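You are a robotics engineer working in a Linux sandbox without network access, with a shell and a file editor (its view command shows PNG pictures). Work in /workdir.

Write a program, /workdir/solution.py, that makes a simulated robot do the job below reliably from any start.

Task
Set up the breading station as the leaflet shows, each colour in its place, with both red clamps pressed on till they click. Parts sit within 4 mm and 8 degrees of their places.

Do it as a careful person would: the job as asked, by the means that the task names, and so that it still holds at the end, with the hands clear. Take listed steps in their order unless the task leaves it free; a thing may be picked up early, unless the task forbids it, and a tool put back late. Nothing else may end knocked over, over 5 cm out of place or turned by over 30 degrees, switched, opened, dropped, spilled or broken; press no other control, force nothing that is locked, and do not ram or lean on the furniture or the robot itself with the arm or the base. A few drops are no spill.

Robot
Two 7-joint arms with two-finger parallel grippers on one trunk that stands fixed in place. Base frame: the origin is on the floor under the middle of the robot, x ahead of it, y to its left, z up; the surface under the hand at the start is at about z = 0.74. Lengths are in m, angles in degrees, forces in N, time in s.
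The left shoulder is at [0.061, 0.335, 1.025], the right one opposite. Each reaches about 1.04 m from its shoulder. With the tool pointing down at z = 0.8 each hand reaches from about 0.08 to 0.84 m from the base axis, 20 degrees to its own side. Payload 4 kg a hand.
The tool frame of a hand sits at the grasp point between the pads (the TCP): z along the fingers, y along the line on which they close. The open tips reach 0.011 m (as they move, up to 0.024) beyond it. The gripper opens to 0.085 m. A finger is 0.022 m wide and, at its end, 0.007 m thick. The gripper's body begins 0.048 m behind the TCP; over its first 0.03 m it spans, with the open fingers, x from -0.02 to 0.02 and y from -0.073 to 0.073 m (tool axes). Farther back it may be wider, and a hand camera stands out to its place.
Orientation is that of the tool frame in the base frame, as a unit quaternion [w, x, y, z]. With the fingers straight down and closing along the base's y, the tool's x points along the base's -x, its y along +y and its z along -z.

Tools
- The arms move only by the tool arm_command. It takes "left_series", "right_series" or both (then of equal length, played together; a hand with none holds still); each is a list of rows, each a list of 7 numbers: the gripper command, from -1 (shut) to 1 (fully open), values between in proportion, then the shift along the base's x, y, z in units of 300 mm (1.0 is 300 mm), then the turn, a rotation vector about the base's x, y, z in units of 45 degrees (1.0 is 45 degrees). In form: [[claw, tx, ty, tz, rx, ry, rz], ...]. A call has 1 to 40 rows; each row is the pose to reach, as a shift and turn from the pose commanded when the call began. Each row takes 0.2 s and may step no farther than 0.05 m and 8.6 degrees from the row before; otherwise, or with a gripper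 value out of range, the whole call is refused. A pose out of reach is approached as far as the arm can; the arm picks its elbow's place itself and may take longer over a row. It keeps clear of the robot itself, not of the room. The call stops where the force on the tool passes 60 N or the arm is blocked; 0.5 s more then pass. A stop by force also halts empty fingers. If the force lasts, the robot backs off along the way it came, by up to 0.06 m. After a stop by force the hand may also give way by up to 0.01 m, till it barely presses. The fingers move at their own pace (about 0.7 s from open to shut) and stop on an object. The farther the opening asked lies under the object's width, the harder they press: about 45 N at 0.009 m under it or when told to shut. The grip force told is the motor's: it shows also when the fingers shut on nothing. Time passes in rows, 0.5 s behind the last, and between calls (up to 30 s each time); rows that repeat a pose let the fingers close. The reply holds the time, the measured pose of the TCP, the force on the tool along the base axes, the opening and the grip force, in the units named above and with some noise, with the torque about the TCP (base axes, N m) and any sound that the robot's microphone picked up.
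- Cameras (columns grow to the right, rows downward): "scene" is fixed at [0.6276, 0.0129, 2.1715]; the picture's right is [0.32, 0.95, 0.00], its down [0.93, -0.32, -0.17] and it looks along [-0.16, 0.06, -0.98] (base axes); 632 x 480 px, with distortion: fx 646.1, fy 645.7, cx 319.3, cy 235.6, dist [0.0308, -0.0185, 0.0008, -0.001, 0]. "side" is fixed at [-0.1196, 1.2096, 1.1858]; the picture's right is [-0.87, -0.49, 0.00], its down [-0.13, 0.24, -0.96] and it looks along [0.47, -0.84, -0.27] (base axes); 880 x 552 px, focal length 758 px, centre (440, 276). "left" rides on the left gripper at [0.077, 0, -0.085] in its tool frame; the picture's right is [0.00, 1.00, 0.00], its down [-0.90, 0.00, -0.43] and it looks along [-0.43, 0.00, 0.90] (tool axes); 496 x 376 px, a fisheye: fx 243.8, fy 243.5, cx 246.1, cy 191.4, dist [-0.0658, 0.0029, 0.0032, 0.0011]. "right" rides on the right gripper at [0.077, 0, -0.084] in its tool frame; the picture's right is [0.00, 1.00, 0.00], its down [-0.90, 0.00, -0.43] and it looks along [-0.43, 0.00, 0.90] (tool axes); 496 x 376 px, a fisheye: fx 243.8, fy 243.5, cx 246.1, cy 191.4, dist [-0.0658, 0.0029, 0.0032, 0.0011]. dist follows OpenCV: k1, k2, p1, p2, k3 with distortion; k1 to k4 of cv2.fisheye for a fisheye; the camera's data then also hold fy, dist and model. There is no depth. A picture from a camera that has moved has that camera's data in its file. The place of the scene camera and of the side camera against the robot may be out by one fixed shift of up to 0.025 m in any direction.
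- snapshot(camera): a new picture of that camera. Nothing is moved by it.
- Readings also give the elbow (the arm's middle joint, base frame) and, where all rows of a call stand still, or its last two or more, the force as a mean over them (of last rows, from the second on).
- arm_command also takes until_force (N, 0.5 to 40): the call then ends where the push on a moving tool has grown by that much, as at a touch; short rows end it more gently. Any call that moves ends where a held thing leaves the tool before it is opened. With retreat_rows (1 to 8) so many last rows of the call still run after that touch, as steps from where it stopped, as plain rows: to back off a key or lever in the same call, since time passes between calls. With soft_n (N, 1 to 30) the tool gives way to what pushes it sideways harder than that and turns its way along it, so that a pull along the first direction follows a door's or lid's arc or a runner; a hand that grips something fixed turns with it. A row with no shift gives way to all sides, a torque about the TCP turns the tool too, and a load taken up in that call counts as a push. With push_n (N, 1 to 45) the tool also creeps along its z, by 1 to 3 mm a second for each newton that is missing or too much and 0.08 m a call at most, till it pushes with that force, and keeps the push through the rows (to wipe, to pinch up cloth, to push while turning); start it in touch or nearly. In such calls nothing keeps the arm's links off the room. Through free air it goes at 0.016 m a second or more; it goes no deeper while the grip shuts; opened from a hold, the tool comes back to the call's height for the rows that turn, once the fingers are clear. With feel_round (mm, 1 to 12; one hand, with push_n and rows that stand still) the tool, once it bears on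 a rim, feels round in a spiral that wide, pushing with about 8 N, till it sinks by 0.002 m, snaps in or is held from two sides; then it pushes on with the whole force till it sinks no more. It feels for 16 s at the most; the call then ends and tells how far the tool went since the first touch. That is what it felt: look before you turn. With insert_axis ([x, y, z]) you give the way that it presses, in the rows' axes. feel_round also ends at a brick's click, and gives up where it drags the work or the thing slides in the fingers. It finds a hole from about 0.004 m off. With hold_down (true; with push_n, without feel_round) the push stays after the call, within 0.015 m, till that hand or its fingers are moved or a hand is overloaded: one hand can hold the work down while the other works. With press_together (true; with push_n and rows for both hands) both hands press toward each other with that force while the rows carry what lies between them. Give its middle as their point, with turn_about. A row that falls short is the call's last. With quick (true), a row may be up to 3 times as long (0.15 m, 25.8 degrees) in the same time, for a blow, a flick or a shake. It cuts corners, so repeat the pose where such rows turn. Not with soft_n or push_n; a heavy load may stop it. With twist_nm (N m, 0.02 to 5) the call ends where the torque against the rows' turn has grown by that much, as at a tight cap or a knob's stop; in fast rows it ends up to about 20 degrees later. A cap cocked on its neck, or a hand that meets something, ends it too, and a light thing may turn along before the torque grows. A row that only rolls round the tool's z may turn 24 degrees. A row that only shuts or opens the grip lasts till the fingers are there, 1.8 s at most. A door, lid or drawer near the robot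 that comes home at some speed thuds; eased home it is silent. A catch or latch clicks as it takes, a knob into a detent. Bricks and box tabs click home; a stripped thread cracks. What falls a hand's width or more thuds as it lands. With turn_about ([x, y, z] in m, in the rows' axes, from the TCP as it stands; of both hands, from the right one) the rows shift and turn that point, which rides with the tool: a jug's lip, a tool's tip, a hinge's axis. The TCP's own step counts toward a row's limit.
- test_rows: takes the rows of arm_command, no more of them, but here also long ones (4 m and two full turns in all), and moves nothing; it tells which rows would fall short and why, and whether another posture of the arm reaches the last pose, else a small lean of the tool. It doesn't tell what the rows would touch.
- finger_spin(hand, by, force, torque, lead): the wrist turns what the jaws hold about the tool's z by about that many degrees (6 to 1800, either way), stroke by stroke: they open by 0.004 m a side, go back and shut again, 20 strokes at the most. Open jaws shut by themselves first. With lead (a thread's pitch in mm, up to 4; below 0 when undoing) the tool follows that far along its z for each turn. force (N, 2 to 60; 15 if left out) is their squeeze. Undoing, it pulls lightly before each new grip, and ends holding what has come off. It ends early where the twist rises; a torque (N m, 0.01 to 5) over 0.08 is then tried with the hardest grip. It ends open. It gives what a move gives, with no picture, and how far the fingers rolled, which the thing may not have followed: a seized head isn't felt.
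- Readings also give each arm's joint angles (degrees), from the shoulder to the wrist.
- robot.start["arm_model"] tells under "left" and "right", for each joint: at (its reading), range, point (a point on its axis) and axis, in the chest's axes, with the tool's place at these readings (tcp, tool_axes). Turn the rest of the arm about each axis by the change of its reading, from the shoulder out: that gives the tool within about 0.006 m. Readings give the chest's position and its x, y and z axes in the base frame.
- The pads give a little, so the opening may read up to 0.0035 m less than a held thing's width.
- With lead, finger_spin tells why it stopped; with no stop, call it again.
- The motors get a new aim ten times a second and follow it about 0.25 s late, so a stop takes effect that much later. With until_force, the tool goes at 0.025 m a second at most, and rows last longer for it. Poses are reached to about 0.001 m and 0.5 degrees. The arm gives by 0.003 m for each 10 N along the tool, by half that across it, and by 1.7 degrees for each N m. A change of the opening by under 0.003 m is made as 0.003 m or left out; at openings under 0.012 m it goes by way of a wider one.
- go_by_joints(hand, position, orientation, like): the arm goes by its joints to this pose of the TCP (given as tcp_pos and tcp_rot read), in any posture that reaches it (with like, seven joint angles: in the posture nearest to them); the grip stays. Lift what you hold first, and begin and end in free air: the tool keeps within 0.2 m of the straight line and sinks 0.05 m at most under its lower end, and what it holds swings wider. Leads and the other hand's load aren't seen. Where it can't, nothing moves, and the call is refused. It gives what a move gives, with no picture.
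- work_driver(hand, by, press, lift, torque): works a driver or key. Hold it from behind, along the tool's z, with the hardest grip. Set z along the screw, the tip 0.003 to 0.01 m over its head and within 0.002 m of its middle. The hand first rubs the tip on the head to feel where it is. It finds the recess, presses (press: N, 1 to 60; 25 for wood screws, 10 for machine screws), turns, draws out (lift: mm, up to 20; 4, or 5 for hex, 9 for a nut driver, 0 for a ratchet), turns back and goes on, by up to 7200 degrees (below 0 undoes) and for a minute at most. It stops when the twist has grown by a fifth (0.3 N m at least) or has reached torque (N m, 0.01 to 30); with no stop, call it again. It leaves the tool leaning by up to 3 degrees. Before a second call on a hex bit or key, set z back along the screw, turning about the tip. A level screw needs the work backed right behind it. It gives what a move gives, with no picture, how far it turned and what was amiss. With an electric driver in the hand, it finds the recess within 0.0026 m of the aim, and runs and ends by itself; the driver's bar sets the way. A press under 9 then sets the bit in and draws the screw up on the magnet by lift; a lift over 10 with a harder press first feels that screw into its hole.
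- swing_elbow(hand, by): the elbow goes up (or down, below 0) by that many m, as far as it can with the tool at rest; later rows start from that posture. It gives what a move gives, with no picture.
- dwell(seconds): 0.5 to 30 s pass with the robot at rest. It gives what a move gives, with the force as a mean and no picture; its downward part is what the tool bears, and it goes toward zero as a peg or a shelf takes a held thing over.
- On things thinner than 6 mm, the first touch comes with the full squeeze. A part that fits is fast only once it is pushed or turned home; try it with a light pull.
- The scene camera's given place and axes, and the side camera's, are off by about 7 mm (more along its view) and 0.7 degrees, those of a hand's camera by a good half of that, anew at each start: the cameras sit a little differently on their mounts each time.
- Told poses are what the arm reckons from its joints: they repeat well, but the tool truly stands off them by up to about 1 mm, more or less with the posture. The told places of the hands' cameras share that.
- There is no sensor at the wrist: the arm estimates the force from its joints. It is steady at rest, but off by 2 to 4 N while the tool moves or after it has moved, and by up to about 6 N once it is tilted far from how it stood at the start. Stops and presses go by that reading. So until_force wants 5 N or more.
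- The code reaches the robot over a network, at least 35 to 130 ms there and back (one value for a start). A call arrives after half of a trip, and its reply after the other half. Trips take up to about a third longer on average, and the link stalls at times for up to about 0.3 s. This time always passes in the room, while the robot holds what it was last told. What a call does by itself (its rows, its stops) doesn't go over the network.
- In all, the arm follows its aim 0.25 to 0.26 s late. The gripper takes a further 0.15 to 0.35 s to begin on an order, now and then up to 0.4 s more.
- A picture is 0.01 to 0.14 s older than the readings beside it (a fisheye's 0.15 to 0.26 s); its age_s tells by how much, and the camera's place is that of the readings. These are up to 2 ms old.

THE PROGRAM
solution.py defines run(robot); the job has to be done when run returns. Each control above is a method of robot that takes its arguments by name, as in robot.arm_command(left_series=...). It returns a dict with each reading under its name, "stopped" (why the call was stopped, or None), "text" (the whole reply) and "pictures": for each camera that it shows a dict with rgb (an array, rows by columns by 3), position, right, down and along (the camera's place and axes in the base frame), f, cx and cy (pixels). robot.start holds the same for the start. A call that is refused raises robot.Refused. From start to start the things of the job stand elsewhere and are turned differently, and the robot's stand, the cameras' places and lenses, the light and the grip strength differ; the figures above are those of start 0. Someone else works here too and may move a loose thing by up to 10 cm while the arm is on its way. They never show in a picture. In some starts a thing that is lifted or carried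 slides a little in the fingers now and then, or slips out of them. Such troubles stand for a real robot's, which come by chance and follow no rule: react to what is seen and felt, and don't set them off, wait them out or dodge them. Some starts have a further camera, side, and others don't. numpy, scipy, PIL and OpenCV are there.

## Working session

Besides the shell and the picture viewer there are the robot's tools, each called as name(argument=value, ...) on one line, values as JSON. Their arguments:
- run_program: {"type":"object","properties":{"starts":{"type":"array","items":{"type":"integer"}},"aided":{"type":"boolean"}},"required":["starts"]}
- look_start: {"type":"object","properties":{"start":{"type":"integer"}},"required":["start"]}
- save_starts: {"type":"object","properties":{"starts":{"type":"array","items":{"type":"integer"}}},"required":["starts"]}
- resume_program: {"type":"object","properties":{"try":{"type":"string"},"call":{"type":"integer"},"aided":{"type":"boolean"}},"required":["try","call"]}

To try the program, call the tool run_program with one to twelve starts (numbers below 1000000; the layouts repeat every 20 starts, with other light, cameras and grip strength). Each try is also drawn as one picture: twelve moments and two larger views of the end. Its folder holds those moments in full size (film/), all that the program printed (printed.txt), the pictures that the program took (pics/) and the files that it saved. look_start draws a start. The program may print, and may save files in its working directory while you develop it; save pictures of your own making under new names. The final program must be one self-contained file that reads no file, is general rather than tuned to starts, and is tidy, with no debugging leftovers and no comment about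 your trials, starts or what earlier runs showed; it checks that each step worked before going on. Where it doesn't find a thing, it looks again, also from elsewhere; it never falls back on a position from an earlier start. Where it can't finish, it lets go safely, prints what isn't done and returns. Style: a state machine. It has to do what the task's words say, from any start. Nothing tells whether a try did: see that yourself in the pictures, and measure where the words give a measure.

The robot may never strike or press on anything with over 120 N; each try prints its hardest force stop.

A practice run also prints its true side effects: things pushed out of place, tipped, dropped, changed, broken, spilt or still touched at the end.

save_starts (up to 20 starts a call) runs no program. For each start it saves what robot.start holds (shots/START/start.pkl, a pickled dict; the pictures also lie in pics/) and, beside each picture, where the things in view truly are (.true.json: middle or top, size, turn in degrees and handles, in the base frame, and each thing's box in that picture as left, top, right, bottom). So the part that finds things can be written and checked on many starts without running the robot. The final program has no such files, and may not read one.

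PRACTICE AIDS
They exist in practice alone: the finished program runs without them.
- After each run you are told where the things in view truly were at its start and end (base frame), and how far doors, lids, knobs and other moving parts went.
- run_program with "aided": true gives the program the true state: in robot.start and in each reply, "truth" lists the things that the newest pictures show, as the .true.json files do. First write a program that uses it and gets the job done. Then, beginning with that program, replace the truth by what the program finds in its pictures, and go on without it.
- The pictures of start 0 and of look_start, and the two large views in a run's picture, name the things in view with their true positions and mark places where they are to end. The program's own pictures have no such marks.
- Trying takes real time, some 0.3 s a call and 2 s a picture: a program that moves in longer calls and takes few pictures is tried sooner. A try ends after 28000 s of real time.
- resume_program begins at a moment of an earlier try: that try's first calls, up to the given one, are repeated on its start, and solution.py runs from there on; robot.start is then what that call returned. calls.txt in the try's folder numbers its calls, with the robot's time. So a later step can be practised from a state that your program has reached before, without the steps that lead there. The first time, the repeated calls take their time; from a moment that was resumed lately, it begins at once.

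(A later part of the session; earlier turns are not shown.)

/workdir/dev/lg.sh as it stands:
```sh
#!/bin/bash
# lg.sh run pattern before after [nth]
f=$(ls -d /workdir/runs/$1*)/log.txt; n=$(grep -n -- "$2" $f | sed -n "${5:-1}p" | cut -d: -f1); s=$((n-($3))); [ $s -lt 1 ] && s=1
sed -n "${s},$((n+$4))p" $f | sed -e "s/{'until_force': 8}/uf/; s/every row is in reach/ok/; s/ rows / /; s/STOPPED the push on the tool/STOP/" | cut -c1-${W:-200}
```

run_program(starts=[402,413,417,408,409,410,411,412,415,416,403,407])

```text
start 402: the program ran to its end; ended at 902 s after 492 calls; force stops 0; side effects: none; picture: runs/012_start402/film.png
truly, at the start (base frame, m): breading station base middle [0.489, 0.001, 0.776], turned -92.0 degrees; white breading pan middle [0.529, 0.409, 0.764], turned -9.0 degrees; sifting grid middle [0.634, -0.279, 0.767], turned 0.0 degrees; white flour sign middle [0.605, -0.393, 0.785], turned -90.0 degrees; blue breading pan middle [0.417, 0.428, 0.764], turned -9.0 degrees; sifting grid middle [0.52, -0.279, 0.767], turned 0.0 degrees; blue buttermilk sign middle [0.66, -0.393, 0.785], turned -90.0 degrees; yellow breading pan middle [0.642, 0.391, 0.764], turned -9.0 degrees; sifting grid middle [0.4, -0.291, 0.768], turned 117.0 degrees; yellow crumbs sign middle [0.55, -0.393, 0.785], turned -90.0 degrees; blue-topped salt shaker middle [0.398, 0.313, 0.787], turned -99.0 degrees; black-topped pepper shaker middle [0.623, 0.276, 0.787], turned -99.0 degrees; purple-topped garlic shaker middle [0.553, 0.284, 0.787], turned -7.0 degrees; green measuring teaspoon middle [0.489, -0.42, 0.801], turned -90.0 degrees; orange measuring tablespoon middle [0.495, -0.367, 0.807], turned -90.0 degrees; red rim clamp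 middle [0.435, -0.393, 0.753], turned -90.0 degrees
truly, at the end (base frame, m): breading station base middle [0.489, 0.001, 0.776], turned -92.0 degrees; white breading pan middle [0.455, 0.126, 0.78], turned -92.0 degrees; sifting grid middle [0.455, 0.126, 0.787], turned 88.0 degrees; white flour sign middle [0.54, 0.125, 0.801], turned -92.0 degrees; blue breading pan middle [0.452, 0.003, 0.78], turned 88.0 degrees; sifting grid middle [0.451, 0.002, 0.787], turned 88.0 degrees; blue buttermilk sign middle [0.536, 0.0, 0.801], turned -92.0 degrees; yellow breading pan middle [0.448, -0.121, 0.78], turned 88.0 degrees; sifting grid middle [0.448, -0.122, 0.787], turned 88.0 degrees; yellow crumbs sign middle [0.533, -0.124, 0.801], turned -92.0 degrees; blue-topped salt shaker middle [0.58, 0.148, 0.803], turned -112.0 degrees; black-topped pepper shaker middle [0.576, 0.074, 0.803], turned -99.0 degrees; purple-topped garlic shaker middle [0.575, -0.001, 0.803], turned -9.0 degrees; green measuring teaspoon middle [0.577, -0.087, 0.817], turned -92.0 degrees; orange measuring tablespoon middle [0.579, -0.156, 0.823], turned -92.0 degrees; red rim clamp middle [0.449, -0.06, 0.81], turned 88.0 degrees
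The breading station is set up.

start 413: the program ran to its end; ended at 2400 s after 869 calls; force stops 0; side effects: none; picture: runs/012_start413/film.png
truly, at the start (base frame, m): breading station base middle [0.439, 0.148, 0.776], turned -87.0 degrees; white breading pan middle [0.404, 0.518, 0.764], turned -1.0 degrees; sifting grid middle [0.534, -0.129, 0.767], turned 0.0 degrees; white flour sign middle [0.505, -0.243, 0.785], turned -90.0 degrees; blue breading pan middle [0.29, 0.52, 0.764], turned -1.0 degrees; sifting grid middle [0.419, -0.129, 0.767], turned 0.0 degrees; blue buttermilk sign middle [0.56, -0.243, 0.785], turned -90.0 degrees; yellow breading pan middle [0.518, 0.517, 0.764], turned -1.0 degrees; sifting grid middle [0.306, -0.129, 0.767], turned 0.0 degrees; yellow crumbs sign middle [0.45, -0.243, 0.785], turned -90.0 degrees; blue-topped salt shaker middle [0.289, 0.404, 0.787], turned -91.0 degrees; black-topped pepper shaker middle [0.486, 0.42, 0.787], turned -4.0 degrees; purple-topped garlic shaker middle [0.403, 0.402, 0.787], turned -91.0 degrees; green measuring teaspoon middle [0.389, -0.27, 0.801], turned -90.0 degrees; orange measuring tablespoon middle [0.454, -0.171, 0.763], turned 143.0 degrees; red rim clamp middle [0.335, -0.243, 0.753], turned -90.0 degrees
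truly, at the end (base frame, m): breading station base middle [0.439, 0.148, 0.776], turned -87.0 degrees; white breading pan middle [0.395, 0.27, 0.78], turned -87.0 degrees; sifting grid middle [0.395, 0.27, 0.787], turned 93.0 degrees; white flour sign middle [0.48, 0.274, 0.801], turned -87.0 degrees; blue breading pan middle [0.402, 0.145, 0.78], turned -87.0 degrees; sifting grid middle [0.408, 0.022, 0.787], turned 94.0 degrees; blue buttermilk sign middle [0.486, 0.151, 0.801], turned -86.0 degrees; yellow breading pan middle [0.409, 0.021, 0.78], turned -86.0 degrees; sifting grid middle [0.402, 0.146, 0.787], turned 94.0 degrees; yellow crumbs sign middle [0.494, 0.027, 0.801], turned -86.0 degrees; blue-topped salt shaker middle [0.289, 0.404, 0.787], turned -91.0 degrees; black-topped pepper shaker middle [0.486, 0.42, 0.787], turned -4.0 degrees; purple-topped garlic shaker middle [0.526, 0.153, 0.803], turned -88.0 degrees; green measuring teaspoon middle [0.389, -0.27, 0.801], turned -90.0 degrees; orange measuring tablespoon middle [0.444, -0.194, 0.758], turned -31.0 degrees; red rim clamp middle [0.405, 0.084, 0.81], turned -87.0 degrees
white pan: it is not in the fingers
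orange spoon: not where it was
orange spoon: not where it was
orange spoon: not between the fingers
yellow sign: it has moved
blue shaker: no way to take it
black shaker: no way to take it
blue shaker: no way to take it
black shaker: no way to take it
blue shaker: no way to take it
black shaker: no way to take it
blue shaker: no way to take it
black shaker: no way to take it
blue shaker: no way to take it
black shaker: no way to take it
blue shaker: no way to take it
black shaker: no way to take it
blue shaker: no way to take it
black shaker: no way to take it
blue shaker: no way to take it
black shaker: no way to take it
blue shaker: no way to take it
black shaker: no way to take it
blue shaker: no way to take it
black shaker: no way to take it
blue shaker: no way to take it
black shaker: no way to take it
blue shaker: no way to take it
black shaker: no way to take it
blue shaker: no way to take it
black shaker: no way to take it
blue shaker: no way to take it
Not done: blue shaker, black shaker, green spoon, orange spoon

start 417: the program ran to its end; ended at 1219 s after 622 calls; force stops 0; side effects: none; picture: runs/012_start417/film.png
truly, at the start (base frame, m): breading station base middle [0.547, 0.147, 0.776], turned -91.0 degrees; white breading pan middle [0.57, 0.527, 0.764], turned -1.0 degrees; sifting grid middle [0.684, -0.129, 0.767], turned 0.0 degrees; white flour sign middle [0.655, -0.243, 0.785], turned -90.0 degrees; blue breading pan middle [0.456, 0.528, 0.764], turned -1.0 degrees; sifting grid middle [0.57, -0.129, 0.767], turned 0.0 degrees; blue buttermilk sign middle [0.71, -0.243, 0.785], turned -90.0 degrees; yellow breading pan middle [0.684, 0.525, 0.764], turned -1.0 degrees; sifting grid middle [0.456,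 -0.129, 0.767], turned 0.0 degrees; yellow crumbs sign middle [0.6, -0.243, 0.785], turned -90.0 degrees; blue-topped salt shaker middle [0.455, 0.412, 0.787], turned -91.0 degrees; black-topped pepper shaker middle [0.683, 0.409, 0.787], turned -91.0 degrees; purple-topped garlic shaker middle [0.542, 0.421, 0.787], turned 37.0 degrees; green measuring teaspoon middle [0.539, -0.27, 0.801], turned -90.0 degrees; orange measuring tablespoon middle [0.598, -0.149, 0.763], turned 138.0 degrees; red rim clamp middle [0.48, -0.22, 0.753], turned 22.0 degrees
truly, at the end (base frame, m): breading station base middle [0.547, 0.147, 0.776], turned -91.0 degrees; white breading pan middle [0.512, 0.272, 0.78], turned -91.0 degrees; sifting grid middle [0.51, 0.147, 0.787], turned 89.0 degrees; white flour sign middle [0.596, 0.27, 0.801], turned -91.0 degrees; blue breading pan middle [0.51, 0.147, 0.78], turned 90.0 degrees; sifting grid middle [0.508, 0.023, 0.787], turned 89.0 degrees; blue buttermilk sign middle [0.593, 0.147, 0.801], turned -91.0 degrees; yellow breading pan middle [0.509, 0.022, 0.78], turned 89.0 degrees; sifting grid middle [0.512, 0.271, 0.787], turned 89.0 degrees; yellow crumbs sign middle [0.593, 0.023, 0.801], turned -91.0 degrees; blue-topped salt shaker middle [0.636, 0.296, 0.803], turned -89.0 degrees; black-topped pepper shaker middle [0.635, 0.222, 0.803], turned -92.0 degrees; purple-topped garlic shaker middle [0.633, 0.146, 0.803], turned 41.0 degrees; green measuring teaspoon middle [0.636, 0.061, 0.817], turned -90.0 degrees; orange measuring tablespoon middle [0.639, -0.009, 0.823], turned -90.0 degrees; red rim clamp middle [0.51, 0.21, 0.81], turned 88.0 degrees
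white pan: it has slid in the fingers
white pan: it is not in the fingers
orange spoon: set down to be taken anew
grid: not where it was
grid: it is not in the fingers
clamp: it did not go in
orange spoon: it did not go in
green spoon: it did not go in
The breading station is set up.

start 408: the program ran to its end; ended at 971 s after 517 calls; force stops 0; side effects: none; picture: runs/012_start408/film.png
truly, at the start (base frame, m): breading station base middle [0.556, 0.052, 0.776], turned -93.0 degrees; white breading pan middle [0.537, 0.455, 0.764], turned -7.0 degrees; sifting grid middle [0.63, -0.227, 0.767], turned 1.0 degrees; white flour sign middle [0.603, -0.341, 0.785], turned -89.0 degrees; blue breading pan middle [0.424, 0.469, 0.764], turned -7.0 degrees; sifting grid middle [0.516, -0.228, 0.767], turned 1.0 degrees; blue buttermilk sign middle [0.658, -0.341, 0.785], turned -89.0 degrees; yellow breading pan middle [0.65, 0.442, 0.764], turned -7.0 degrees; sifting grid middle [0.402, -0.23, 0.767], turned 1.0 degrees; yellow crumbs sign middle [0.548, -0.342, 0.785], turned -89.0 degrees; blue-topped salt shaker middle [0.41, 0.354, 0.787], turned -97.0 degrees; black-topped pepper shaker middle [0.636, 0.327, 0.787], turned -97.0 degrees; purple-topped garlic shaker middle [0.561, 0.351, 0.787], turned 149.0 degrees; green measuring teaspoon middle [0.487, -0.37, 0.801], turned -89.0 degrees; orange measuring tablespoon middle [0.492, -0.317, 0.807], turned -89.0 degrees; red rim clamp middle [0.433, -0.343, 0.753], turned -89.0 degrees
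truly, at the end (base frame, m): breading station base middle [0.556, 0.052, 0.776], turned -93.0 degrees; white breading pan middle [0.526, 0.179, 0.78], turned -93.0 degrees; sifting grid middle [0.518, 0.055, 0.787], turned 87.0 degrees; white flour sign middle [0.61, 0.174, 0.801], turned -93.0 degrees; blue breading pan middle [0.518, 0.054, 0.78], turned 86.0 degrees; sifting grid middle [0.512, -0.069, 0.787], turned 87.0 degrees; blue buttermilk sign middle [0.604, 0.05, 0.801], turned -93.0 degrees; yellow breading pan middle [0.511, -0.069, 0.78], turned 87.0 degrees; sifting grid middle [0.526, 0.179, 0.787], turned -93.0 degrees; yellow crumbs sign middle [0.596, -0.074, 0.801], turned -93.0 degrees; blue-topped salt shaker middle [0.651, 0.197, 0.803], turned -97.0 degrees; black-topped pepper shaker middle [0.647, 0.122, 0.803], turned -101.0 degrees; purple-topped garlic shaker middle [0.642, 0.047, 0.803], turned 143.0 degrees; green measuring teaspoon middle [0.641, -0.038, 0.817], turned -93.0 degrees; orange measuring tablespoon middle [0.64, -0.108, 0.823], turned -93.0 degrees; red rim clamp middle [0.522, 0.117, 0.81], turned -93.0 degrees
clamp: it did not go in
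clamp: it did not go in
The breading station is set up.

start 409: the program ran to its end; ended at 888 s after 501 calls; force stops 0; side effects: none; picture: runs/012_start409/film.png
truly, at the start (base frame, m): breading station base middle [0.574, 0.047, 0.776], turned -89.0 degrees; white breading pan middle [0.515, 0.429, 0.764], turned 5.0 degrees; sifting grid middle [0.634, -0.229, 0.767], turned 0.0 degrees; white flour sign middle [0.605, -0.343, 0.785], turned -90.0 degrees; blue breading pan middle [0.402, 0.419, 0.764], turned 5.0 degrees; sifting grid middle [0.49, -0.218, 0.768], turned 176.0 degrees; blue buttermilk sign middle [0.66, -0.343, 0.785], turned -90.0 degrees; yellow breading pan middle [0.629, 0.439, 0.764], turned 5.0 degrees; sifting grid middle [0.365, -0.246, 0.768], turned 72.0 degrees; yellow crumbs sign middle [0.55, -0.343, 0.785], turned -90.0 degrees; blue-topped salt shaker middle [0.412, 0.304, 0.787], turned -85.0 degrees; black-topped pepper shaker middle [0.639, 0.323, 0.787], turned -85.0 degrees; purple-topped garlic shaker middle [0.525, 0.313, 0.787], turned -85.0 degrees; green measuring teaspoon middle [0.489, -0.37, 0.801], turned -90.0 degrees; orange measuring tablespoon middle [0.495, -0.316, 0.807], turned -90.0 degrees; red rim clamp middle [0.435, -0.343, 0.753], turned -90.0 degrees
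truly, at the end (base frame, m): breading station base middle [0.574, 0.047, 0.776], turned -89.0 degrees; white breading pan middle [0.535, 0.17, 0.78], turned -89.0 degrees; sifting grid middle [0.537, 0.046, 0.787], turned 92.0 degrees; white flour sign middle [0.617, 0.172, 0.801], turned -89.0 degrees; blue breading pan middle [0.537, 0.046, 0.78], turned 91.0 degrees; sifting grid middle [0.534, 0.17, 0.787], turned -89.0 degrees; blue buttermilk sign middle [0.622, 0.048, 0.801], turned -89.0 degrees; yellow breading pan middle [0.538, -0.078, 0.78], turned 91.0 degrees; sifting grid middle [0.539, -0.078, 0.787], turned 91.0 degrees; yellow crumbs sign middle [0.624, -0.076, 0.801], turned -89.0 degrees; blue-topped salt shaker middle [0.657, 0.198, 0.803], turned -82.0 degrees; black-topped pepper shaker middle [0.66, 0.124, 0.803], turned -85.0 degrees; purple-topped garlic shaker middle [0.66, 0.049, 0.803], turned -82.0 degrees; green measuring teaspoon middle [0.666, -0.036, 0.817], turned -88.0 degrees; orange measuring tablespoon middle [0.671, -0.106, 0.823], turned -88.0 degrees; red rim clamp middle [0.535, 0.108, 0.81], turned -89.0 degrees
clamp: it did not go in
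The breading station is set up.

start 410: the simulator could not run this start; take another

start 411: the simulator could not run this start; take another

start 412: the simulator could not run this start; take another

start 415: the program ran to its end; ended at 940 s after 508 calls; force stops 0; side effects: none; picture: runs/012_start415/film.png
truly, at the start (base frame, m): breading station base middle [0.45, 0.05, 0.776], turned -89.0 degrees; white breading pan middle [0.418, 0.424, 0.764], turned -2.0 degrees; sifting grid middle [0.536, -0.222, 0.767], turned 2.0 degrees; white flour sign middle [0.511, -0.337, 0.785], turned -88.0 degrees; blue breading pan middle [0.304, 0.427, 0.764], turned -2.0 degrees; sifting grid middle [0.423, -0.226, 0.767], turned 2.0 degrees; blue buttermilk sign middle [0.566, -0.335, 0.785], turned -88.0 degrees; yellow breading pan middle [0.532, 0.421, 0.764], turned -2.0 degrees; sifting grid middle [0.309, -0.23, 0.767], turned 2.0 degrees; yellow crumbs sign middle [0.456, -0.339, 0.785], turned -88.0 degrees; blue-topped salt shaker middle [0.29, 0.326, 0.787], turned 18.0 degrees; black-topped pepper shaker middle [0.465, 0.308, 0.787], turned 158.0 degrees; purple-topped garlic shaker middle [0.379, 0.327, 0.787], turned -90.0 degrees; green measuring teaspoon middle [0.396, -0.368, 0.801], turned -88.0 degrees; orange measuring tablespoon middle [0.4, -0.315, 0.807], turned -88.0 degrees; red rim clamp middle [0.323, -0.34, 0.753], turned -78.0 degrees
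truly, at the end (base frame, m): breading station base middle [0.45, 0.05, 0.776], turned -89.0 degrees; white breading pan middle [0.411, 0.174, 0.78], turned 91.0 degrees; sifting grid middle [0.412, 0.049, 0.787], turned 91.0 degrees; white flour sign middle [0.496, 0.175, 0.801], turned -89.0 degrees; blue breading pan middle [0.413, 0.049, 0.78], turned 91.0 degrees; sifting grid middle [0.414, -0.074, 0.787], turned 91.0 degrees; blue buttermilk sign middle [0.497, 0.052, 0.801], turned -89.0 degrees; yellow breading pan middle [0.414, -0.075, 0.78], turned -89.0 degrees; sifting grid middle [0.411, 0.174, 0.787], turned -89.0 degrees; yellow crumbs sign middle [0.499, -0.073, 0.801], turned -90.0 degrees; blue-topped salt shaker middle [0.535, 0.202, 0.803], turned 27.0 degrees; black-topped pepper shaker middle [0.535, 0.127, 0.803], turned 162.0 degrees; purple-topped garlic shaker middle [0.535, 0.052, 0.803], turned -89.0 degrees; green measuring teaspoon middle [0.541, -0.034, 0.817], turned -90.0 degrees; orange measuring tablespoon middle [0.546, -0.104, 0.823], turned -89.0 degrees; red rim clamp middle [0.413, -0.012, 0.81], turned -90.0 degrees
clamp: no way to take it
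green spoon: it did not go in
The breading station is set up.

start 416: the program ran to its end; ended at 912 s after 500 calls; force stops 0; side effects: none; picture: runs/012_start416/film.png
truly, at the start (base frame, m): breading station base middle [0.488, -0.008, 0.776], turned -91.0 degrees; white breading pan middle [0.456, 0.391, 0.764], turned 1.0 degrees; sifting grid middle [0.584, -0.279, 0.767], turned 0.0 degrees; white flour sign middle [0.555, -0.393, 0.785], turned -90.0 degrees; blue breading pan middle [0.342, 0.389, 0.764], turned 1.0 degrees; sifting grid middle [0.47, -0.279, 0.767], turned 0.0 degrees; blue buttermilk sign middle [0.61, -0.393, 0.785], turned -90.0 degrees; yellow breading pan middle [0.57, 0.394, 0.764], turned 1.0 degrees; sifting grid middle [0.356, -0.279, 0.767], turned 0.0 degrees; yellow crumbs sign middle [0.5, -0.393, 0.785], turned -90.0 degrees; blue-topped salt shaker middle [0.377, 0.281, 0.787], turned 176.0 degrees; black-topped pepper shaker middle [0.549, 0.29, 0.787], turned -143.0 degrees; purple-topped garlic shaker middle [0.459, 0.276, 0.787], turned -89.0 degrees; green measuring teaspoon middle [0.439, -0.42, 0.801], turned -90.0 degrees; orange measuring tablespoon middle [0.445, -0.367, 0.807], turned -90.0 degrees; red rim clamp middle [0.385, -0.393, 0.753], turned -90.0 degrees
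truly, at the end (base frame, m): breading station base middle [0.488, -0.008, 0.776], turned -91.0 degrees; white breading pan middle [0.453, 0.117, 0.78], turned 89.0 degrees; sifting grid middle [0.452, 0.117, 0.787], turned 89.0 degrees; white flour sign middle [0.536, 0.116, 0.801], turned -91.0 degrees; blue breading pan middle [0.451, -0.007, 0.78], turned 89.0 degrees; sifting grid middle [0.451, -0.007, 0.787], turned 89.0 degrees; blue buttermilk sign middle [0.534, -0.008, 0.801], turned -91.0 degrees; yellow breading pan middle [0.449, -0.131, 0.78], turned 89.0 degrees; sifting grid middle [0.449, -0.132, 0.787], turned 89.0 degrees; yellow crumbs sign middle [0.534, -0.132, 0.801], turned -91.0 degrees; blue-topped salt shaker middle [0.578, 0.14, 0.803], turned 170.0 degrees; black-topped pepper shaker middle [0.576, 0.066, 0.803], turned -128.0 degrees; purple-topped garlic shaker middle [0.574, -0.009, 0.803], turned -92.0 degrees; green measuring teaspoon middle [0.577, -0.094, 0.817], turned -91.0 degrees; orange measuring tablespoon middle [0.58, -0.164, 0.823], turned -91.0 degrees; red rim clamp middle [0.45, -0.069, 0.81], turned 89.0 degrees
clamp: it did not go in
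The breading station is set up.

start 403: the simulator could not run this start; take another

start 407: the program ran to its end; ended at 1216 s after 621 calls; force stops 0; side effects: none; picture: runs/012_start407/film.png
truly, at the start (base frame, m): breading station base middle [0.548, 0.051, 0.776], turned -88.0 degrees; white breading pan middle [0.517, 0.438, 0.764], turned -2.0 degrees; sifting grid middle [0.634, -0.229, 0.767], turned 0.0 degrees; white flour sign middle [0.605, -0.343, 0.785], turned -90.0 degrees; blue breading pan middle [0.404, 0.442, 0.764], turned -2.0 degrees; sifting grid middle [0.52, -0.229, 0.767], turned 0.0 degrees; blue buttermilk sign middle [0.66, -0.343, 0.785], turned -90.0 degrees; yellow breading pan middle [0.631, 0.434, 0.764], turned -2.0 degrees; sifting grid middle [0.406, -0.229, 0.767], turned 0.0 degrees; yellow crumbs sign middle [0.55, -0.343, 0.785], turned -90.0 degrees; blue-topped salt shaker middle [0.4, 0.326, 0.787], turned -92.0 degrees; black-topped pepper shaker middle [0.628, 0.319, 0.787], turned -92.0 degrees; purple-topped garlic shaker middle [0.514, 0.322, 0.787], turned -92.0 degrees; green measuring teaspoon middle [0.489, -0.37, 0.801], turned -90.0 degrees; orange measuring tablespoon middle [0.495, -0.317, 0.807], turned -90.0 degrees; red rim clamp middle [0.428, -0.318, 0.753], turned -113.0 degrees
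truly, at the end (base frame, m): breading station base middle [0.548, 0.051, 0.776], turned -88.0 degrees; white breading pan middle [0.507, 0.174, 0.78], turned -88.0 degrees; sifting grid middle [0.51, 0.05, 0.787], turned 92.0 degrees; white flour sign middle [0.591, 0.176, 0.801], turned -88.0 degrees; blue breading pan middle [0.511, 0.05, 0.78], turned 92.0 degrees; sifting grid middle [0.515, -0.074, 0.787], turned 92.0 degrees; blue buttermilk sign middle [0.595, 0.053, 0.801], turned -88.0 degrees; yellow breading pan middle [0.515, -0.075, 0.78], turned 92.0 degrees; sifting grid middle [0.506, 0.174, 0.787], turned 92.0 degrees; yellow crumbs sign middle [0.599, -0.071, 0.801], turned -88.0 degrees; blue-topped salt shaker middle [0.629, 0.203, 0.803], turned -94.0 degrees; black-topped pepper shaker middle [0.632, 0.129, 0.803], turned -87.0 degrees; purple-topped garlic shaker middle [0.633, 0.054, 0.803], turned -93.0 degrees; green measuring teaspoon middle [0.641, -0.032, 0.817], turned -88.0 degrees; orange measuring tablespoon middle [0.649, -0.101, 0.823], turned -89.0 degrees; red rim clamp middle [0.508, 0.112, 0.81], turned -88.0 degrees
clamp: it did not go in
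black shaker: not where it was
black shaker: it has moved
black shaker: it has moved
black shaker: not between the fingers
orange spoon: not properly in its place
The breading station is set up.
```

```bash
cd /workdir; ls runs | tail -12; W=210 dev/lg.sh 012_start413 "## blue shaker: no way" 8 3; grep -n "plan " runs/012_start413/log.txt | sed -n 1,30p | cut -c1-200
```

```text
012_start402
012_start403
012_start407
012_start408
012_start409
012_start410
012_start411
012_start412
012_start413
012_start415
012_start416
012_start417
   604 t1747 l 6  -> [0.5371, 0.2119, 0.9426] F[0.2, 0.8, 0.0] w51.7 j[0, 32, -22, 86, 13, 64, -13]  
   605 view 228
      fit kept [438.9 147.9 740.2] h-86.6 l0.0 sup 0.92 n 225 col 0.90 merit 0.92 sh [0.1 0.  0.2] tn [ 0. -0.  0.] tries 1
   holder base True
      fit kept [525.9 153.1 760.2] h3.2 l0.1 sup 0.79 n 100 col 0.94 merit 0.79 sh [ 0.2  0.1 -0. ] tn [ 0.1  0.1 -0.1] tries 8
   seat purple shaker True 0.3 mm 0.1 deg
== choose purple shaker real 4487
   plan None
## blue shaker: no way to take it
== search blue shaker real 4488
   606 t1753 l 16  -> [0.3339, 0.3766, 0.9375] F[0.5, -1.2, 0.8] w51.7 j[-67, 14, -54, 120, 0, 55, 109]  
   607 view 229
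110:   plan yellow pan [517.9 517.1 743.8] h179.3 l0.2 left cost 0.45 grasp [-48.9 0.0 41.5] h90 l5 goal base [409.6 21.4 759.4] h93.4 l0.1 detour 0.0
162:   plan white pan [404.1 518.2 743.4] h179.5 l0.7 left cost 0.64 grasp [-48.9 0.0 41.5] h-90 l5 goal base [394.7 269.5 760.1] h-86.7 l0.0 detour 0.0
204:   plan white pan [423.5 514.2 743.3] h179.6 l0.1 left cost 0.58 grasp [49.6 -2.9 49.2] h90 l11 goal base [394.7 269.5 760.1] h93.3 l0.0 detour 0.0
256:   plan blue pan [290.6 519.3 742.4] h-0.6 l1.8 left cost 0.93 grasp [0.0 62.1 49.5] h180 l5 goal base [401.8 145.4 759.8] h-86.6 l0.1 detour 0.0
307:   plan grid [306.2 -129.4 743.8] h0.0 l0.5 left cost 0.17 grasp [-0.0 -0.0 42.6] h45 l0 goal base [401.6 145.8 764.2] h93.3 l0.0 detour 0.0
358:   plan orange spoon [411.8 -218.9 760.9] h-162.6 l90.8 left cost 12.55 grasp [15.8 15.8 77.9] h-135 l60 goal spoon block [385.0 -216.4 744.5] h15.0 l0.0 detour 6.2
449:   plan orange spoon [412.5 -219.1 761.4] h162.7 l92.0 left cost 11.38 grasp [5.8 21.6 77.9] h-105 l60 goal spoon block [385.1 -216.0 744.4] h-14.8 l0.1 detour 5.0
551:   plan orange spoon [410.4 -217.8 760.1] h-0.4 l88.6 right cost 11.63 grasp [-15.8 -15.8 77.9] h-135 l60 goal spoon block [383.9 -216.6 744.1] h-119.6 l0.1 detour 5.8
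612:   plan grid [419.7 -129.0 743.7] h0.1 l0.3 left cost 0.22 grasp [0.0 -0.0 42.6] h120 l0 goal base [408.7 22.0 764.0] h93.3 l0.0 detour 0.0
664:   plan grid [534.3 -129.4 743.7] h0.0 l0.4 left cost 0.31 grasp [-2.5 0.0 42.4] h180 l10 goal base [394.6 269.1 764.0] h93.4 l0.0 detour 0.0
715:   plan clamp [274.8 -217.6 743.2] h2.5 l0.5 left cost 2.70 grasp [0.0 -0.0 34.6] h180 l0 goal base [398.1 208.0 800.1] h93.3 l0.0 detour 0.0
769:   plan clamp [335.4 -243.6 743.5] h89.9 l1.4 left cost 3.43 grasp [6.0 0.0 34.6] h0 l0 goal base [405.3 84.1 799.7] h93.3 l0.0 detour 0.0
823:   plan yellow sign [449.6 -243.9 744.2] h90.0 l0.5 right cost 0.37 grasp [2.5 -0.0 78.4] h180 l10 goal base [493.9 27.2 759.7] h93.3 l0.0 detour 0.0
837:   plan yellow sign [450.4 -245.7 744.0] h89.9 l7.7 right cost 0.18 grasp [0.0 -0.0 78.6] h180 l0 goal base [493.9 27.2 759.7] h93.3 l0.0 detour 0.0
889:   plan blue sign [560.0 -243.3 744.0] h90.0 l0.4 right cost 0.23 grasp [-2.5 0.0 78.4] h180 l10 goal base [487.1 150.1 760.0] h93.4 l0.0 detour 0.0
940:   plan white sign [505.3 -243.9 744.0] h90.0 l0.3 left cost 0.96 grasp [5.0 0.0 77.7] h0 l20 goal base [479.8 274.0 759.8] h93.4 l0.0 detour 0.0
995:   plan purple shaker [403.1 402.7 744.5] h0.7 l0.3 left cost 0.11 grasp [0.0 -0.0 82.0] h165 l0 goal base [526.0 153.1 759.6] h3.3 l0.0 detour 0.0
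1046:   plan None
1061:   plan None
1077:   plan None
1093:   plan None
1110:   plan None
1129:   plan None
1145:   plan None
1162:   plan None
1178:   plan None
1195:   plan None
1212:   plan None
1229:   plan None
1245:   plan None
```

View /workdir/runs/012_start413/film.png

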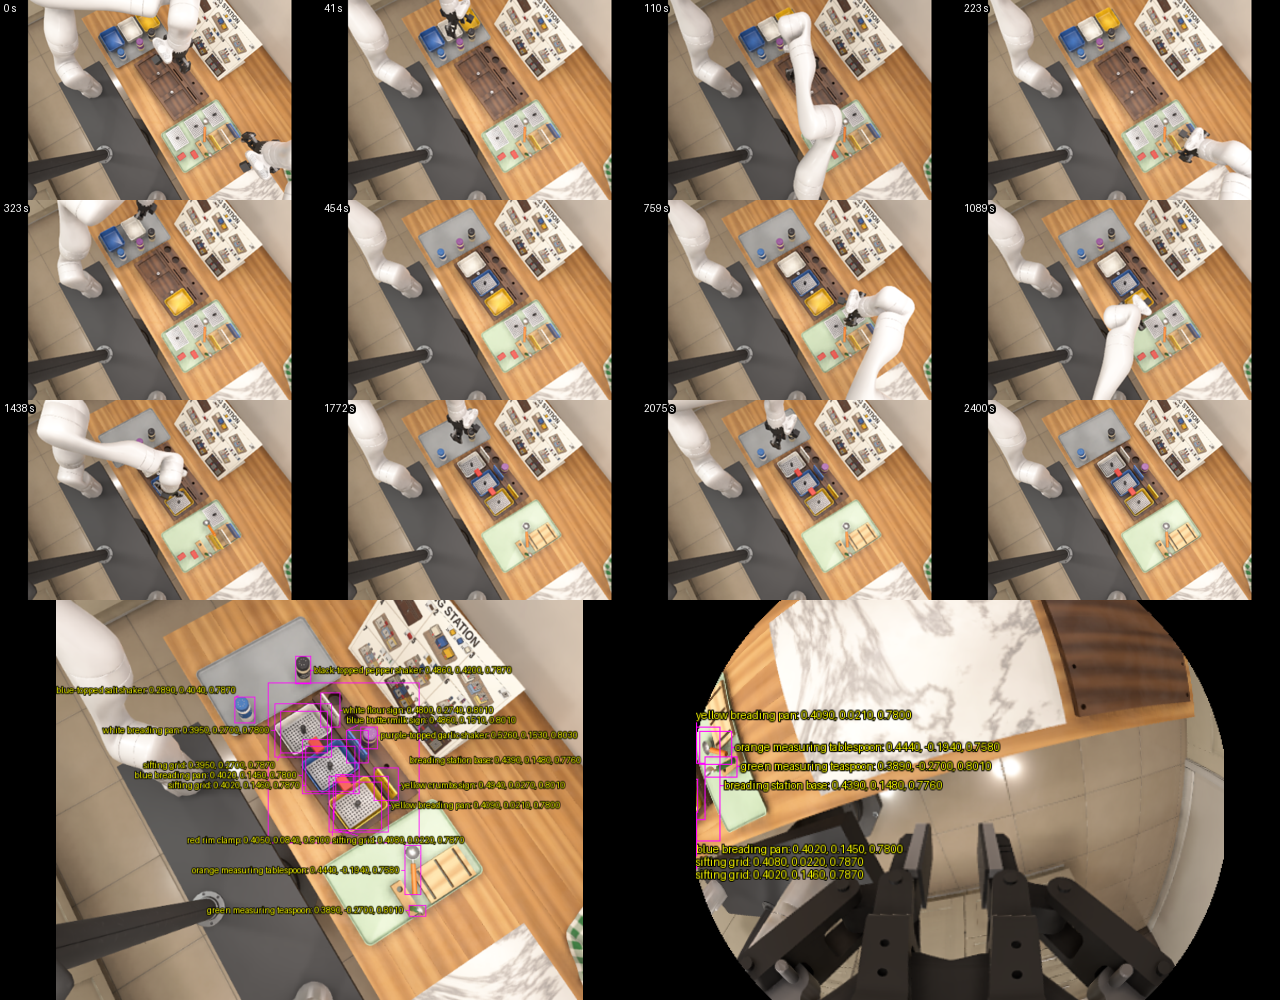

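```bash
cd /workdir; ls; wc -l src/*; cat build.sh; ls runs | tail -15; ls runs/012_start403 runs/012_start410
```

```text
build.sh
dev
pics
runs
shots
solution.py
src
src_007
src_010
start0
view
  140 src/a_head.py
  237 src/b_shapes.py
  350 src/c_vision.py
  229 src/d_hand.py
  134 src/e_parts.py
  304 src/f_bench.py
  113 src/g_plan.py
  388 src/h_job.py
   81 src/z_dev.py
 1976 total
#!/bin/bash
# ./build.sh [dev [extra.py]] 
cd /workdir
python - "$@" <<'P'
import glob,sys
parts=[open(f).read().strip('\n') for f in sorted(glob.glob('src/[a-y]_*.py'))]
if sys.argv[1:]: parts+=[open(f).read().strip('\n') for f in ['src/z_dev.py']+sys.argv[2:]]
open('solution.py','w').write('\n\n\n'.join(parts)+'\n')
compile(open('solution.py').read(),'solution.py','exec')
P
wc -l solution.py
010_start314
010_start317
011_start2
012_start402
012_start403
012_start407
012_start408
012_start409
012_start410
012_start411
012_start412
012_start413
012_start415
012_start416
012_start417
runs/012_start403:
log.txt
pics
printed.txt
solution.py

runs/012_start410:
log.txt
pics
printed.txt
solution.py
```

```bash
cd /workdir; cat src/a_head.py src/e_parts.py; cat dev/load.py dev/lg.sh dev/ed.py
```

```text
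"""Sets up the breading station as its leaflet shows.

The parts are found with the hand cameras by fitting their outlines, and a state machine takes
them to their places in the leaflet's order. Poses are 4 x 4 matrices in the robot's base frame,
in metres; angles are in degrees.
"""
import cmath
import functools
import itertools
from dataclasses import dataclass
from enum import Enum, auto

import cv2
import numpy as np
from numpy.linalg import norm
from scipy.spatial.transform import Rotation

MM = 0.001
X, Y, Z = np.eye(3)
TABLE = 0.74
TRAY_FLOOR = TABLE + 4 * MM


# ------------------------------------------------------------------------------------- geometry

def shift(x=0.0, y=0.0, z=0.0):
    pose = np.eye(4)
    pose[:3, 3] = x, y, z
    return pose


def spot(x, y, z):
    """A shift given in mm."""
    return shift(x * MM, y * MM, z * MM)


def turn(axis, degrees):
    pose = np.eye(4)
    pose[:3, :3] = cv2.Rodrigues(np.radians(degrees) * np.asarray(axis, float))[0]
    return pose


def inverse(pose):
    result = np.eye(4)
    result[:3, :3] = pose[:3, :3].T
    result[:3, 3] = -pose[:3, :3].T @ pose[:3, 3]
    return result


def carry(pose, points):
    return np.asarray(points) @ pose[:3, :3].T + pose[:3, 3]


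def unit(vectors):
    return vectors / (norm(vectors, axis=-1, keepdims=True) + 1e-12)


def wrap(degrees):
    return (degrees + 180) % 360 - 180


def turn_between(start, end):
    """The rotation vector from one pose to another, in degrees about the base axes."""
    return Rotation.from_matrix(end[:3, :3] @ start[:3, :3].T).as_rotvec(degrees=True)


def gap(one, other):
    """The distance and the angle between two poses."""
    return norm(one[:3, 3] - other[:3, 3]), norm(turn_between(one, other))


def lean(pose):
    """The angle between a pose's z and the vertical."""
    return np.degrees(np.arccos(np.clip(pose[2, 2], -1, 1)))


def heading(pose):
    """The turn of a pose about the vertical, whatever its lean."""
    return np.degrees(np.arctan2(pose[1, 0] - pose[0, 1], pose[0, 0] + pose[1, 1]))


def ramp(values, zero, one):
    return np.clip((values - zero) / (one - zero), 0, 1)


class Boxes:
    """Boxes in space, each given as (pose of its middle, half sizes)."""

    def __init__(self, boxes):
        self.rot = np.array([pose[:3, :3] for pose, _ in boxes]).reshape(-1, 3, 3)
        self.middle = np.array([pose[:3, 3] for pose, _ in boxes]).reshape(-1, 3)
        self.half = np.array([half for _, half in boxes]).reshape(-1, 3)

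    def clearances(self, points):
        """How near the points come to each box, up to 0.03 m; below zero where one is inside it."""
        nearest = np.clip(self.middle, points.min(0), points.max(0))
        near = norm(nearest - self.middle, axis=1) - norm(self.half, axis=1) < 0.03
        out = abs((points - self.middle[near, None]) @ self.rot[near]) - self.half[near, None]
        least = np.full(len(near), 0.03)
        least[near] = (norm(np.maximum(out, 0), axis=2) + np.minimum(out.max(2), 0)).min(1)
        return least

    def clearance(self, points):
        return self.clearances(points).min(initial=0.03)

    def contain(self, points):
        local = (points - self.middle[:, None]) @ self.rot
        return (abs(local) < self.half[:, None]).all(2).any(0)

    def hide(self, eye, points, slack=2 * MM, wholly=False):
        """Which points lie in or behind a box, seen from the eye; or only those wholly behind."""
        rays = points - eye
        length = norm(rays, axis=1)
        origin = (eye - self.middle)[:, None] @ self.rot
        pace = 1 / (rays / length[:, None] @ self.rot + 1e-12)
        one, other = (-self.half[:, None] - origin) * pace, (self.half[:, None] - origin) * pace
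        enter, leave = np.minimum(one, other).max(2), np.maximum(one, other).min(2)
        before = (leave if wholly else enter) < length - slack
        return (before & (leave > np.maximum(enter, 0))).any(0)


def box(x, y, z):
    """A box from its ranges along the axes, in mm."""
    spans = np.array([x, y, z], float) * MM
    return shift(*spans.mean(1)), abs(spans[:, 1] - spans[:, 0]) / 2


def moved(pose, boxes, grow=0.0):
    return [(pose @ middle, np.maximum(half + grow, 1e-5)) for middle, half in boxes]


def surface_points(boxes, step=9 * MM):
    points = []
    for middle, half in boxes:
        axes = [np.linspace(-h, h, int(np.ceil(2 * h / step)) + 1) for h in half]
        grid = np.stack(np.meshgrid(*axes), -1).reshape(-1, 3)
        points.append(carry(middle, grid[(abs(grid) > half - 1e-6).any(1)]))
    return np.concatenate(points)


# ---------------------------------------------------------------- the parts, in the leaflet's order

@dataclass(eq=False)
class Grasp:
    pose: np.ndarray    # the tool in the part's frame
    width: float        # what the fingers span
    opening: float      # how far they open to reach it and to let it go
    cost: float


class Thing:
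    def __init__(self, name, shape, pose=None):
        self.name, self.shape = name, shape
        self.pose = pose        # where it is, as far as known
        self.merit = 0.0        # of the fit that found it there

    def solids(self):
        return [] if self.pose is None else moved(self.pose, self.shape.solids)


class Part(Thing):
    def __init__(self, name, step, shape, grasps, seat, mouth, rack=(), snaps=False, bias=0.0):
        super().__init__(name, shape)
        self.step, self.grasps = step, grasps
        self.seat = seat        # its place in the base's frame
        self.mouth = mouth      # how far above that place it enters its opening
        self.rack = rack        # the room taken by what it stands in at first, in its own frame
        self.snaps = snaps      # it has to be pressed till it clicks
        self.bias = bias        # how far along its y its foot is set, so that it stays upright
        self.stand = []         # its rack, where that was seen
        self.last = None        # where it was before it got lost
        self.doubted = []       # where it was thought to be, but a closer look did not show it
        self.barred = set()     # the hands and grasps that did not work where it is now
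        self.snapped = self.placed = False
        self.setbacks = 0

    def lose(self):
        if self.pose is not None:
            self.last, self.pose, self.merit, self.placed = self.pose, None, 0.0, False
            self.barred.clear()

    def bar(self, hand, grasp):
        self.barred |= {(hand, other) for other in self.grasps if gap(other.pose, grasp.pose)[1] < 22}


def pinches(frame, closings, tilts, width, beyond, play=18, cost=0.0):
    """Grasps at a frame, with sizes in mm. The fingers close along its y, turned by each of the
    closings; the tool tilts about that line, and the tips reach beyond the frame's origin."""
    back = shift(z=beyond * MM - finger_reach(width * MM))
    return [Grasp(frame @ turn(Z, closing) @ turn(Y, tilt) @ DOWN @ back, width * MM,
                  min((width + play) * MM, FULL_OPENING), cost)
            for closing, tilt in itertools.product(closings, tilts)]


def side_pinches(z, closings, width, depth, play=18, cost=1.0):
    """Grasps for a part that lies: the fingers' corners reach `depth` past its axis."""
    grasps = []
    for tilt in (30, 45, 60, 75, 90):
        beyond = (depth - 11 * np.cos(np.radians(tilt))) / np.sin(np.radians(tilt))
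        grasps += pinches(spot(0, 0, z), closings, (tilt, -tilt), width, beyond, play, cost)
    return grasps


TILTS, ALL_ROUND = range(-40, 41, 10), range(0, 360, 15)


def pan_grasps():
    walls = ((0, 60.7), (90, 48.2), (180, 60.7), (270, 48.2))
    return [grasp for (side, y), (z, cost) in itertools.product(walls, ((25, 0), (33, 0.3)))
            for grasp in pinches(turn(Z, side) @ spot(0, y, 33) @ turn(X, -5) @ spot(0, 0, z - 33),
                                 (0, 180), TILTS, 2.6, 8, cost=cost)]


def grid_grasps():
    return [grasp for z, cost in ((28, 0), (34, 0.3))
            for grasp in pinches(spot(0, 0, z), ALL_ROUND, TILTS, 14, 10, cost=cost)]


def clamp_grasps():
    grasps = []
    for across, width in ((turn(Z, 90), 40), (turn(Z, 0), 26)):
        for x, (z, cost) in itertools.product((0, -6, 6), ((12, 0), (16.5, 0.8))):
            grasps += pinches(across @ spot(x, 0, z), (0, 180), (*TILTS, -5, 5), width, 6, 14,
                              cost + abs(x) / 8)
        grasps += pinches(across @ spot(0, 0, 15), (0, 180), (-60, -50, 50, 60), width, 4, 14, 0.8)
    return grasps


def sign_grasps():
    grasps = [grasp for x, (z, cost) in itertools.product((0, -13, 13, -26, 26), ((64, 0), (73, 0.3)))
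              for grasp in pinches(spot(x, 0, z), (0, 180), TILTS, 5, 10, cost=cost + abs(x) / 60)]
    return grasps + [grasp for z in (45, 58) for grasp in side_pinches(z, (90, 270), 80, 1.2, cost=1.5)]


def shaker_grasps():
    return (pinches(spot(0, 0, 69), ALL_ROUND, TILTS, 37.3, 10, play=14)
            + pinches(spot(0, 0, 77), ALL_ROUND, TILTS, 36.6, 10, play=14, cost=0.3)
            + side_pinches(68, ALL_ROUND, 37.3, 13, play=14))


def spoon_grasps(shape):
    """By the bowl, or by the handle where the fingers get past the bowl."""
    radius, height = shape.dome[1] / MM, shape.dome[0][2] / MM
    bowl = np.array([(spot(0, 0, height) @ turn(Z, about) @ turn(Y, up) @ spot(radius, 0, 0))[:3, 3]
                     for about in range(0, 181, 15) for up in range(-90, 91, 15)])
    grasps = pinches(spot(0, radius / 2, height), (0, 180), TILTS, radius, radius - 2.5, play=16)
    for z, (depth, cost) in itertools.product((50, 65), ((9, 1), (4.5, 1.3))):
        for grasp in side_pinches(z, ALL_ROUND, 12, depth, cost=cost):
            fingers = finger_boxes(grasp.width) + finger_boxes(grasp.opening)
            if Boxes(moved(grasp.pose, fingers)).clearance(bowl) > 2.5 * MM:
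                grasps.append(grasp)
    return grasps


def station_parts():
    grid, clamp = grid_shape(), clamp_shape()
    parts = []
    for x, paint in zip(BAYS, ("white", "blue", "yellow")):
        parts += [
            Part(f"{paint} pan", 2, pan_shape(paint), pan_grasps(), spot(x, BAY_Y, FLOOR), 10 * MM),
            Part("grid", 3, grid, grid_grasps(), spot(x, BAY_Y, FLOOR + 4), 36 * MM),
            Part(f"{paint} sign", 5, sign_shape(paint), sign_grasps(), spot(x, SLOT_Y, FLOOR), 20 * MM,
                 rack=[box((-45, 45), (-14, 14), (0, 19))])]
    for x in POSTS:
        parts.append(Part("clamp", 4, clamp, clamp_grasps(), spot(x, BAY_Y, SHOULDER), 13 * MM,
                          snaps=True))
    for x, paint in zip(SHAKER_HOLES, ("blue", "black", "purple")):
        parts.append(Part(f"{paint} shaker", 6, shaker_shape(paint), shaker_grasps(),
                          spot(x, HOLE_Y, FLOOR), 24 * MM))
    for x, (paint, *size) in zip(SPOON_HOLES, (("green", 13.5, 114), ("orange", 19.5, 126.5))):
        shape = spoon_shape(paint, *size)
        parts.append(Part(f"{paint} spoon", 7, shape, spoon_grasps(shape), spot(x, HOLE_Y, FLOOR),
                          24 * MM, rack=[box((-17, 17), (-14, 14), (0, 19))], bias=0.7 * MM))
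    return sorted(parts, key=lambda part: part.step)
import glob,pickle,sys,time
for f in sorted(glob.glob('/workdir/src/[a-y]_*.py')): exec(compile(open(f).read(),f,'exec'))
from mont import mont
def mk(pic,mount):
    T=np.eye(4);T[:3,:3]=pic['R'];T[:3,3]=pic['p'];return View(pic,T,pic['width'],mount,np.ones(3))
def show(view,items,sc=2,covers=(),crop=None,gam=1):
    im=cv2.resize(np.clip(255*(view.image[:,:,::-1]/255)**gam,0,255).astype(np.uint8),None,fx=sc,fy=sc,interpolation=cv2.INTER_CUBIC);U=[]
    for shape,pose in items:
        e=find_edges(shape,pose,view,2.5,covers)
        if e is None: continue
        uv=(view.project(carry(pose,e.at))+.5)*sc-.5;U.append(uv)
        for q,h,o in zip(uv,e.hit,e.offset): cv2.circle(im,(int(round(q[0])),int(round(q[1]))),1 if sc>1.5 else 0,(0,255,0) if h and abs(o)<1 else (255,0,255),-1)
    if crop and U:
        c=(np.concatenate(U).min(0)+np.concatenate(U).max(0))/2;im=cv2.getRectSubPix(im,(crop,crop),tuple(map(float,c)))
    return im
def fmt(T): return '[%.1f %.1f %.1f] h%.1f l%.1f'%(*(T[:3,3]*1000),heading(T),lean(T))
def views(run):
    return pickle.load(open(glob.glob('/workdir/runs/%s*/views.pkl'%run)[0],'rb'))
def mv(p,mount=None,balance=None):
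    q=dict(p);q['rgb']=cv2.imdecode(p['png'],1)[:,:,::-1].copy();v=View(q,p['tool'],p['opening'],p['mount'] if mount is None else mount,p.get('balance',np.ones(3)) if balance is None else balance);v.rec=p;v.bal=p.get("balance",np.ones(3)) if balance is None else balance;return v
PARTS={p.name:p for p in station_parts()}
def bench_of(p):
    b=Bench();b.base.pose=p['base'];b.block.pose=p['block'];b.trays=[Thing('tray',TRAY,t) for t in p['trays']]
    for q,v in zip(b.parts,p['parts']): q.pose,q.merit,q.stand,q.placed,q.seat,q.snapped=v
    return b
def crop(v,point,size=130,sc=4,gam=.8):
    c=v.project(np.array([point]))[0];A=np.array([[sc,0,size*sc/2-c[0]*sc],[0,sc,size*sc/2-c[1]*sc]])
    im=cv2.warpAffine(cv2.imdecode(v.rec['png'],1),A,(size*sc,size*sc),flags=cv2.INTER_CUBIC)
    return np.clip(255*(im/255)**gam,0,255).astype(np.uint8),A
def overlay(v,shape,pose,size=130,sc=4,covers=(),dots=True,gam=.8):
    im,A=crop(v,carry(pose,shape.middle),size,sc,gam)
    e=find_edges(shape,pose,v,2.5,covers) if dots else None
    if e is not None:
        for q,h,o in zip(v.project(carry(pose,e.at))@A[:,:2].T+A[:,2],e.hit,e.offset): cv2.circle(im,(int(round(q[0])),int(round(q[1]))),1,(0,255,0) if h and abs(o)<1 else (255,0,255),-1)
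    return im
#!/bin/bash
# lg.sh run pattern before after [nth]
f=$(ls -d /workdir/runs/$1*)/log.txt; n=$(grep -n -- "$2" $f | sed -n "${5:-1}p" | cut -d: -f1); s=$((n-($3))); [ $s -lt 1 ] && s=1
sed -n "${s},$((n+$4))p" $f | sed -e "s/{'until_force': 8}/uf/; s/every row is in reach/ok/; s/ rows / /; s/STOPPED the push on the tool/STOP/" | cut -c1-${W:-200}
def sub(f,a,b):
    f='/workdir/src/'+f if '/' not in f else f
    s=open(f).read(); assert s.count(a)==1,(f,a,s.count(a)); open(f,'w').write(s.replace(a,b))
```

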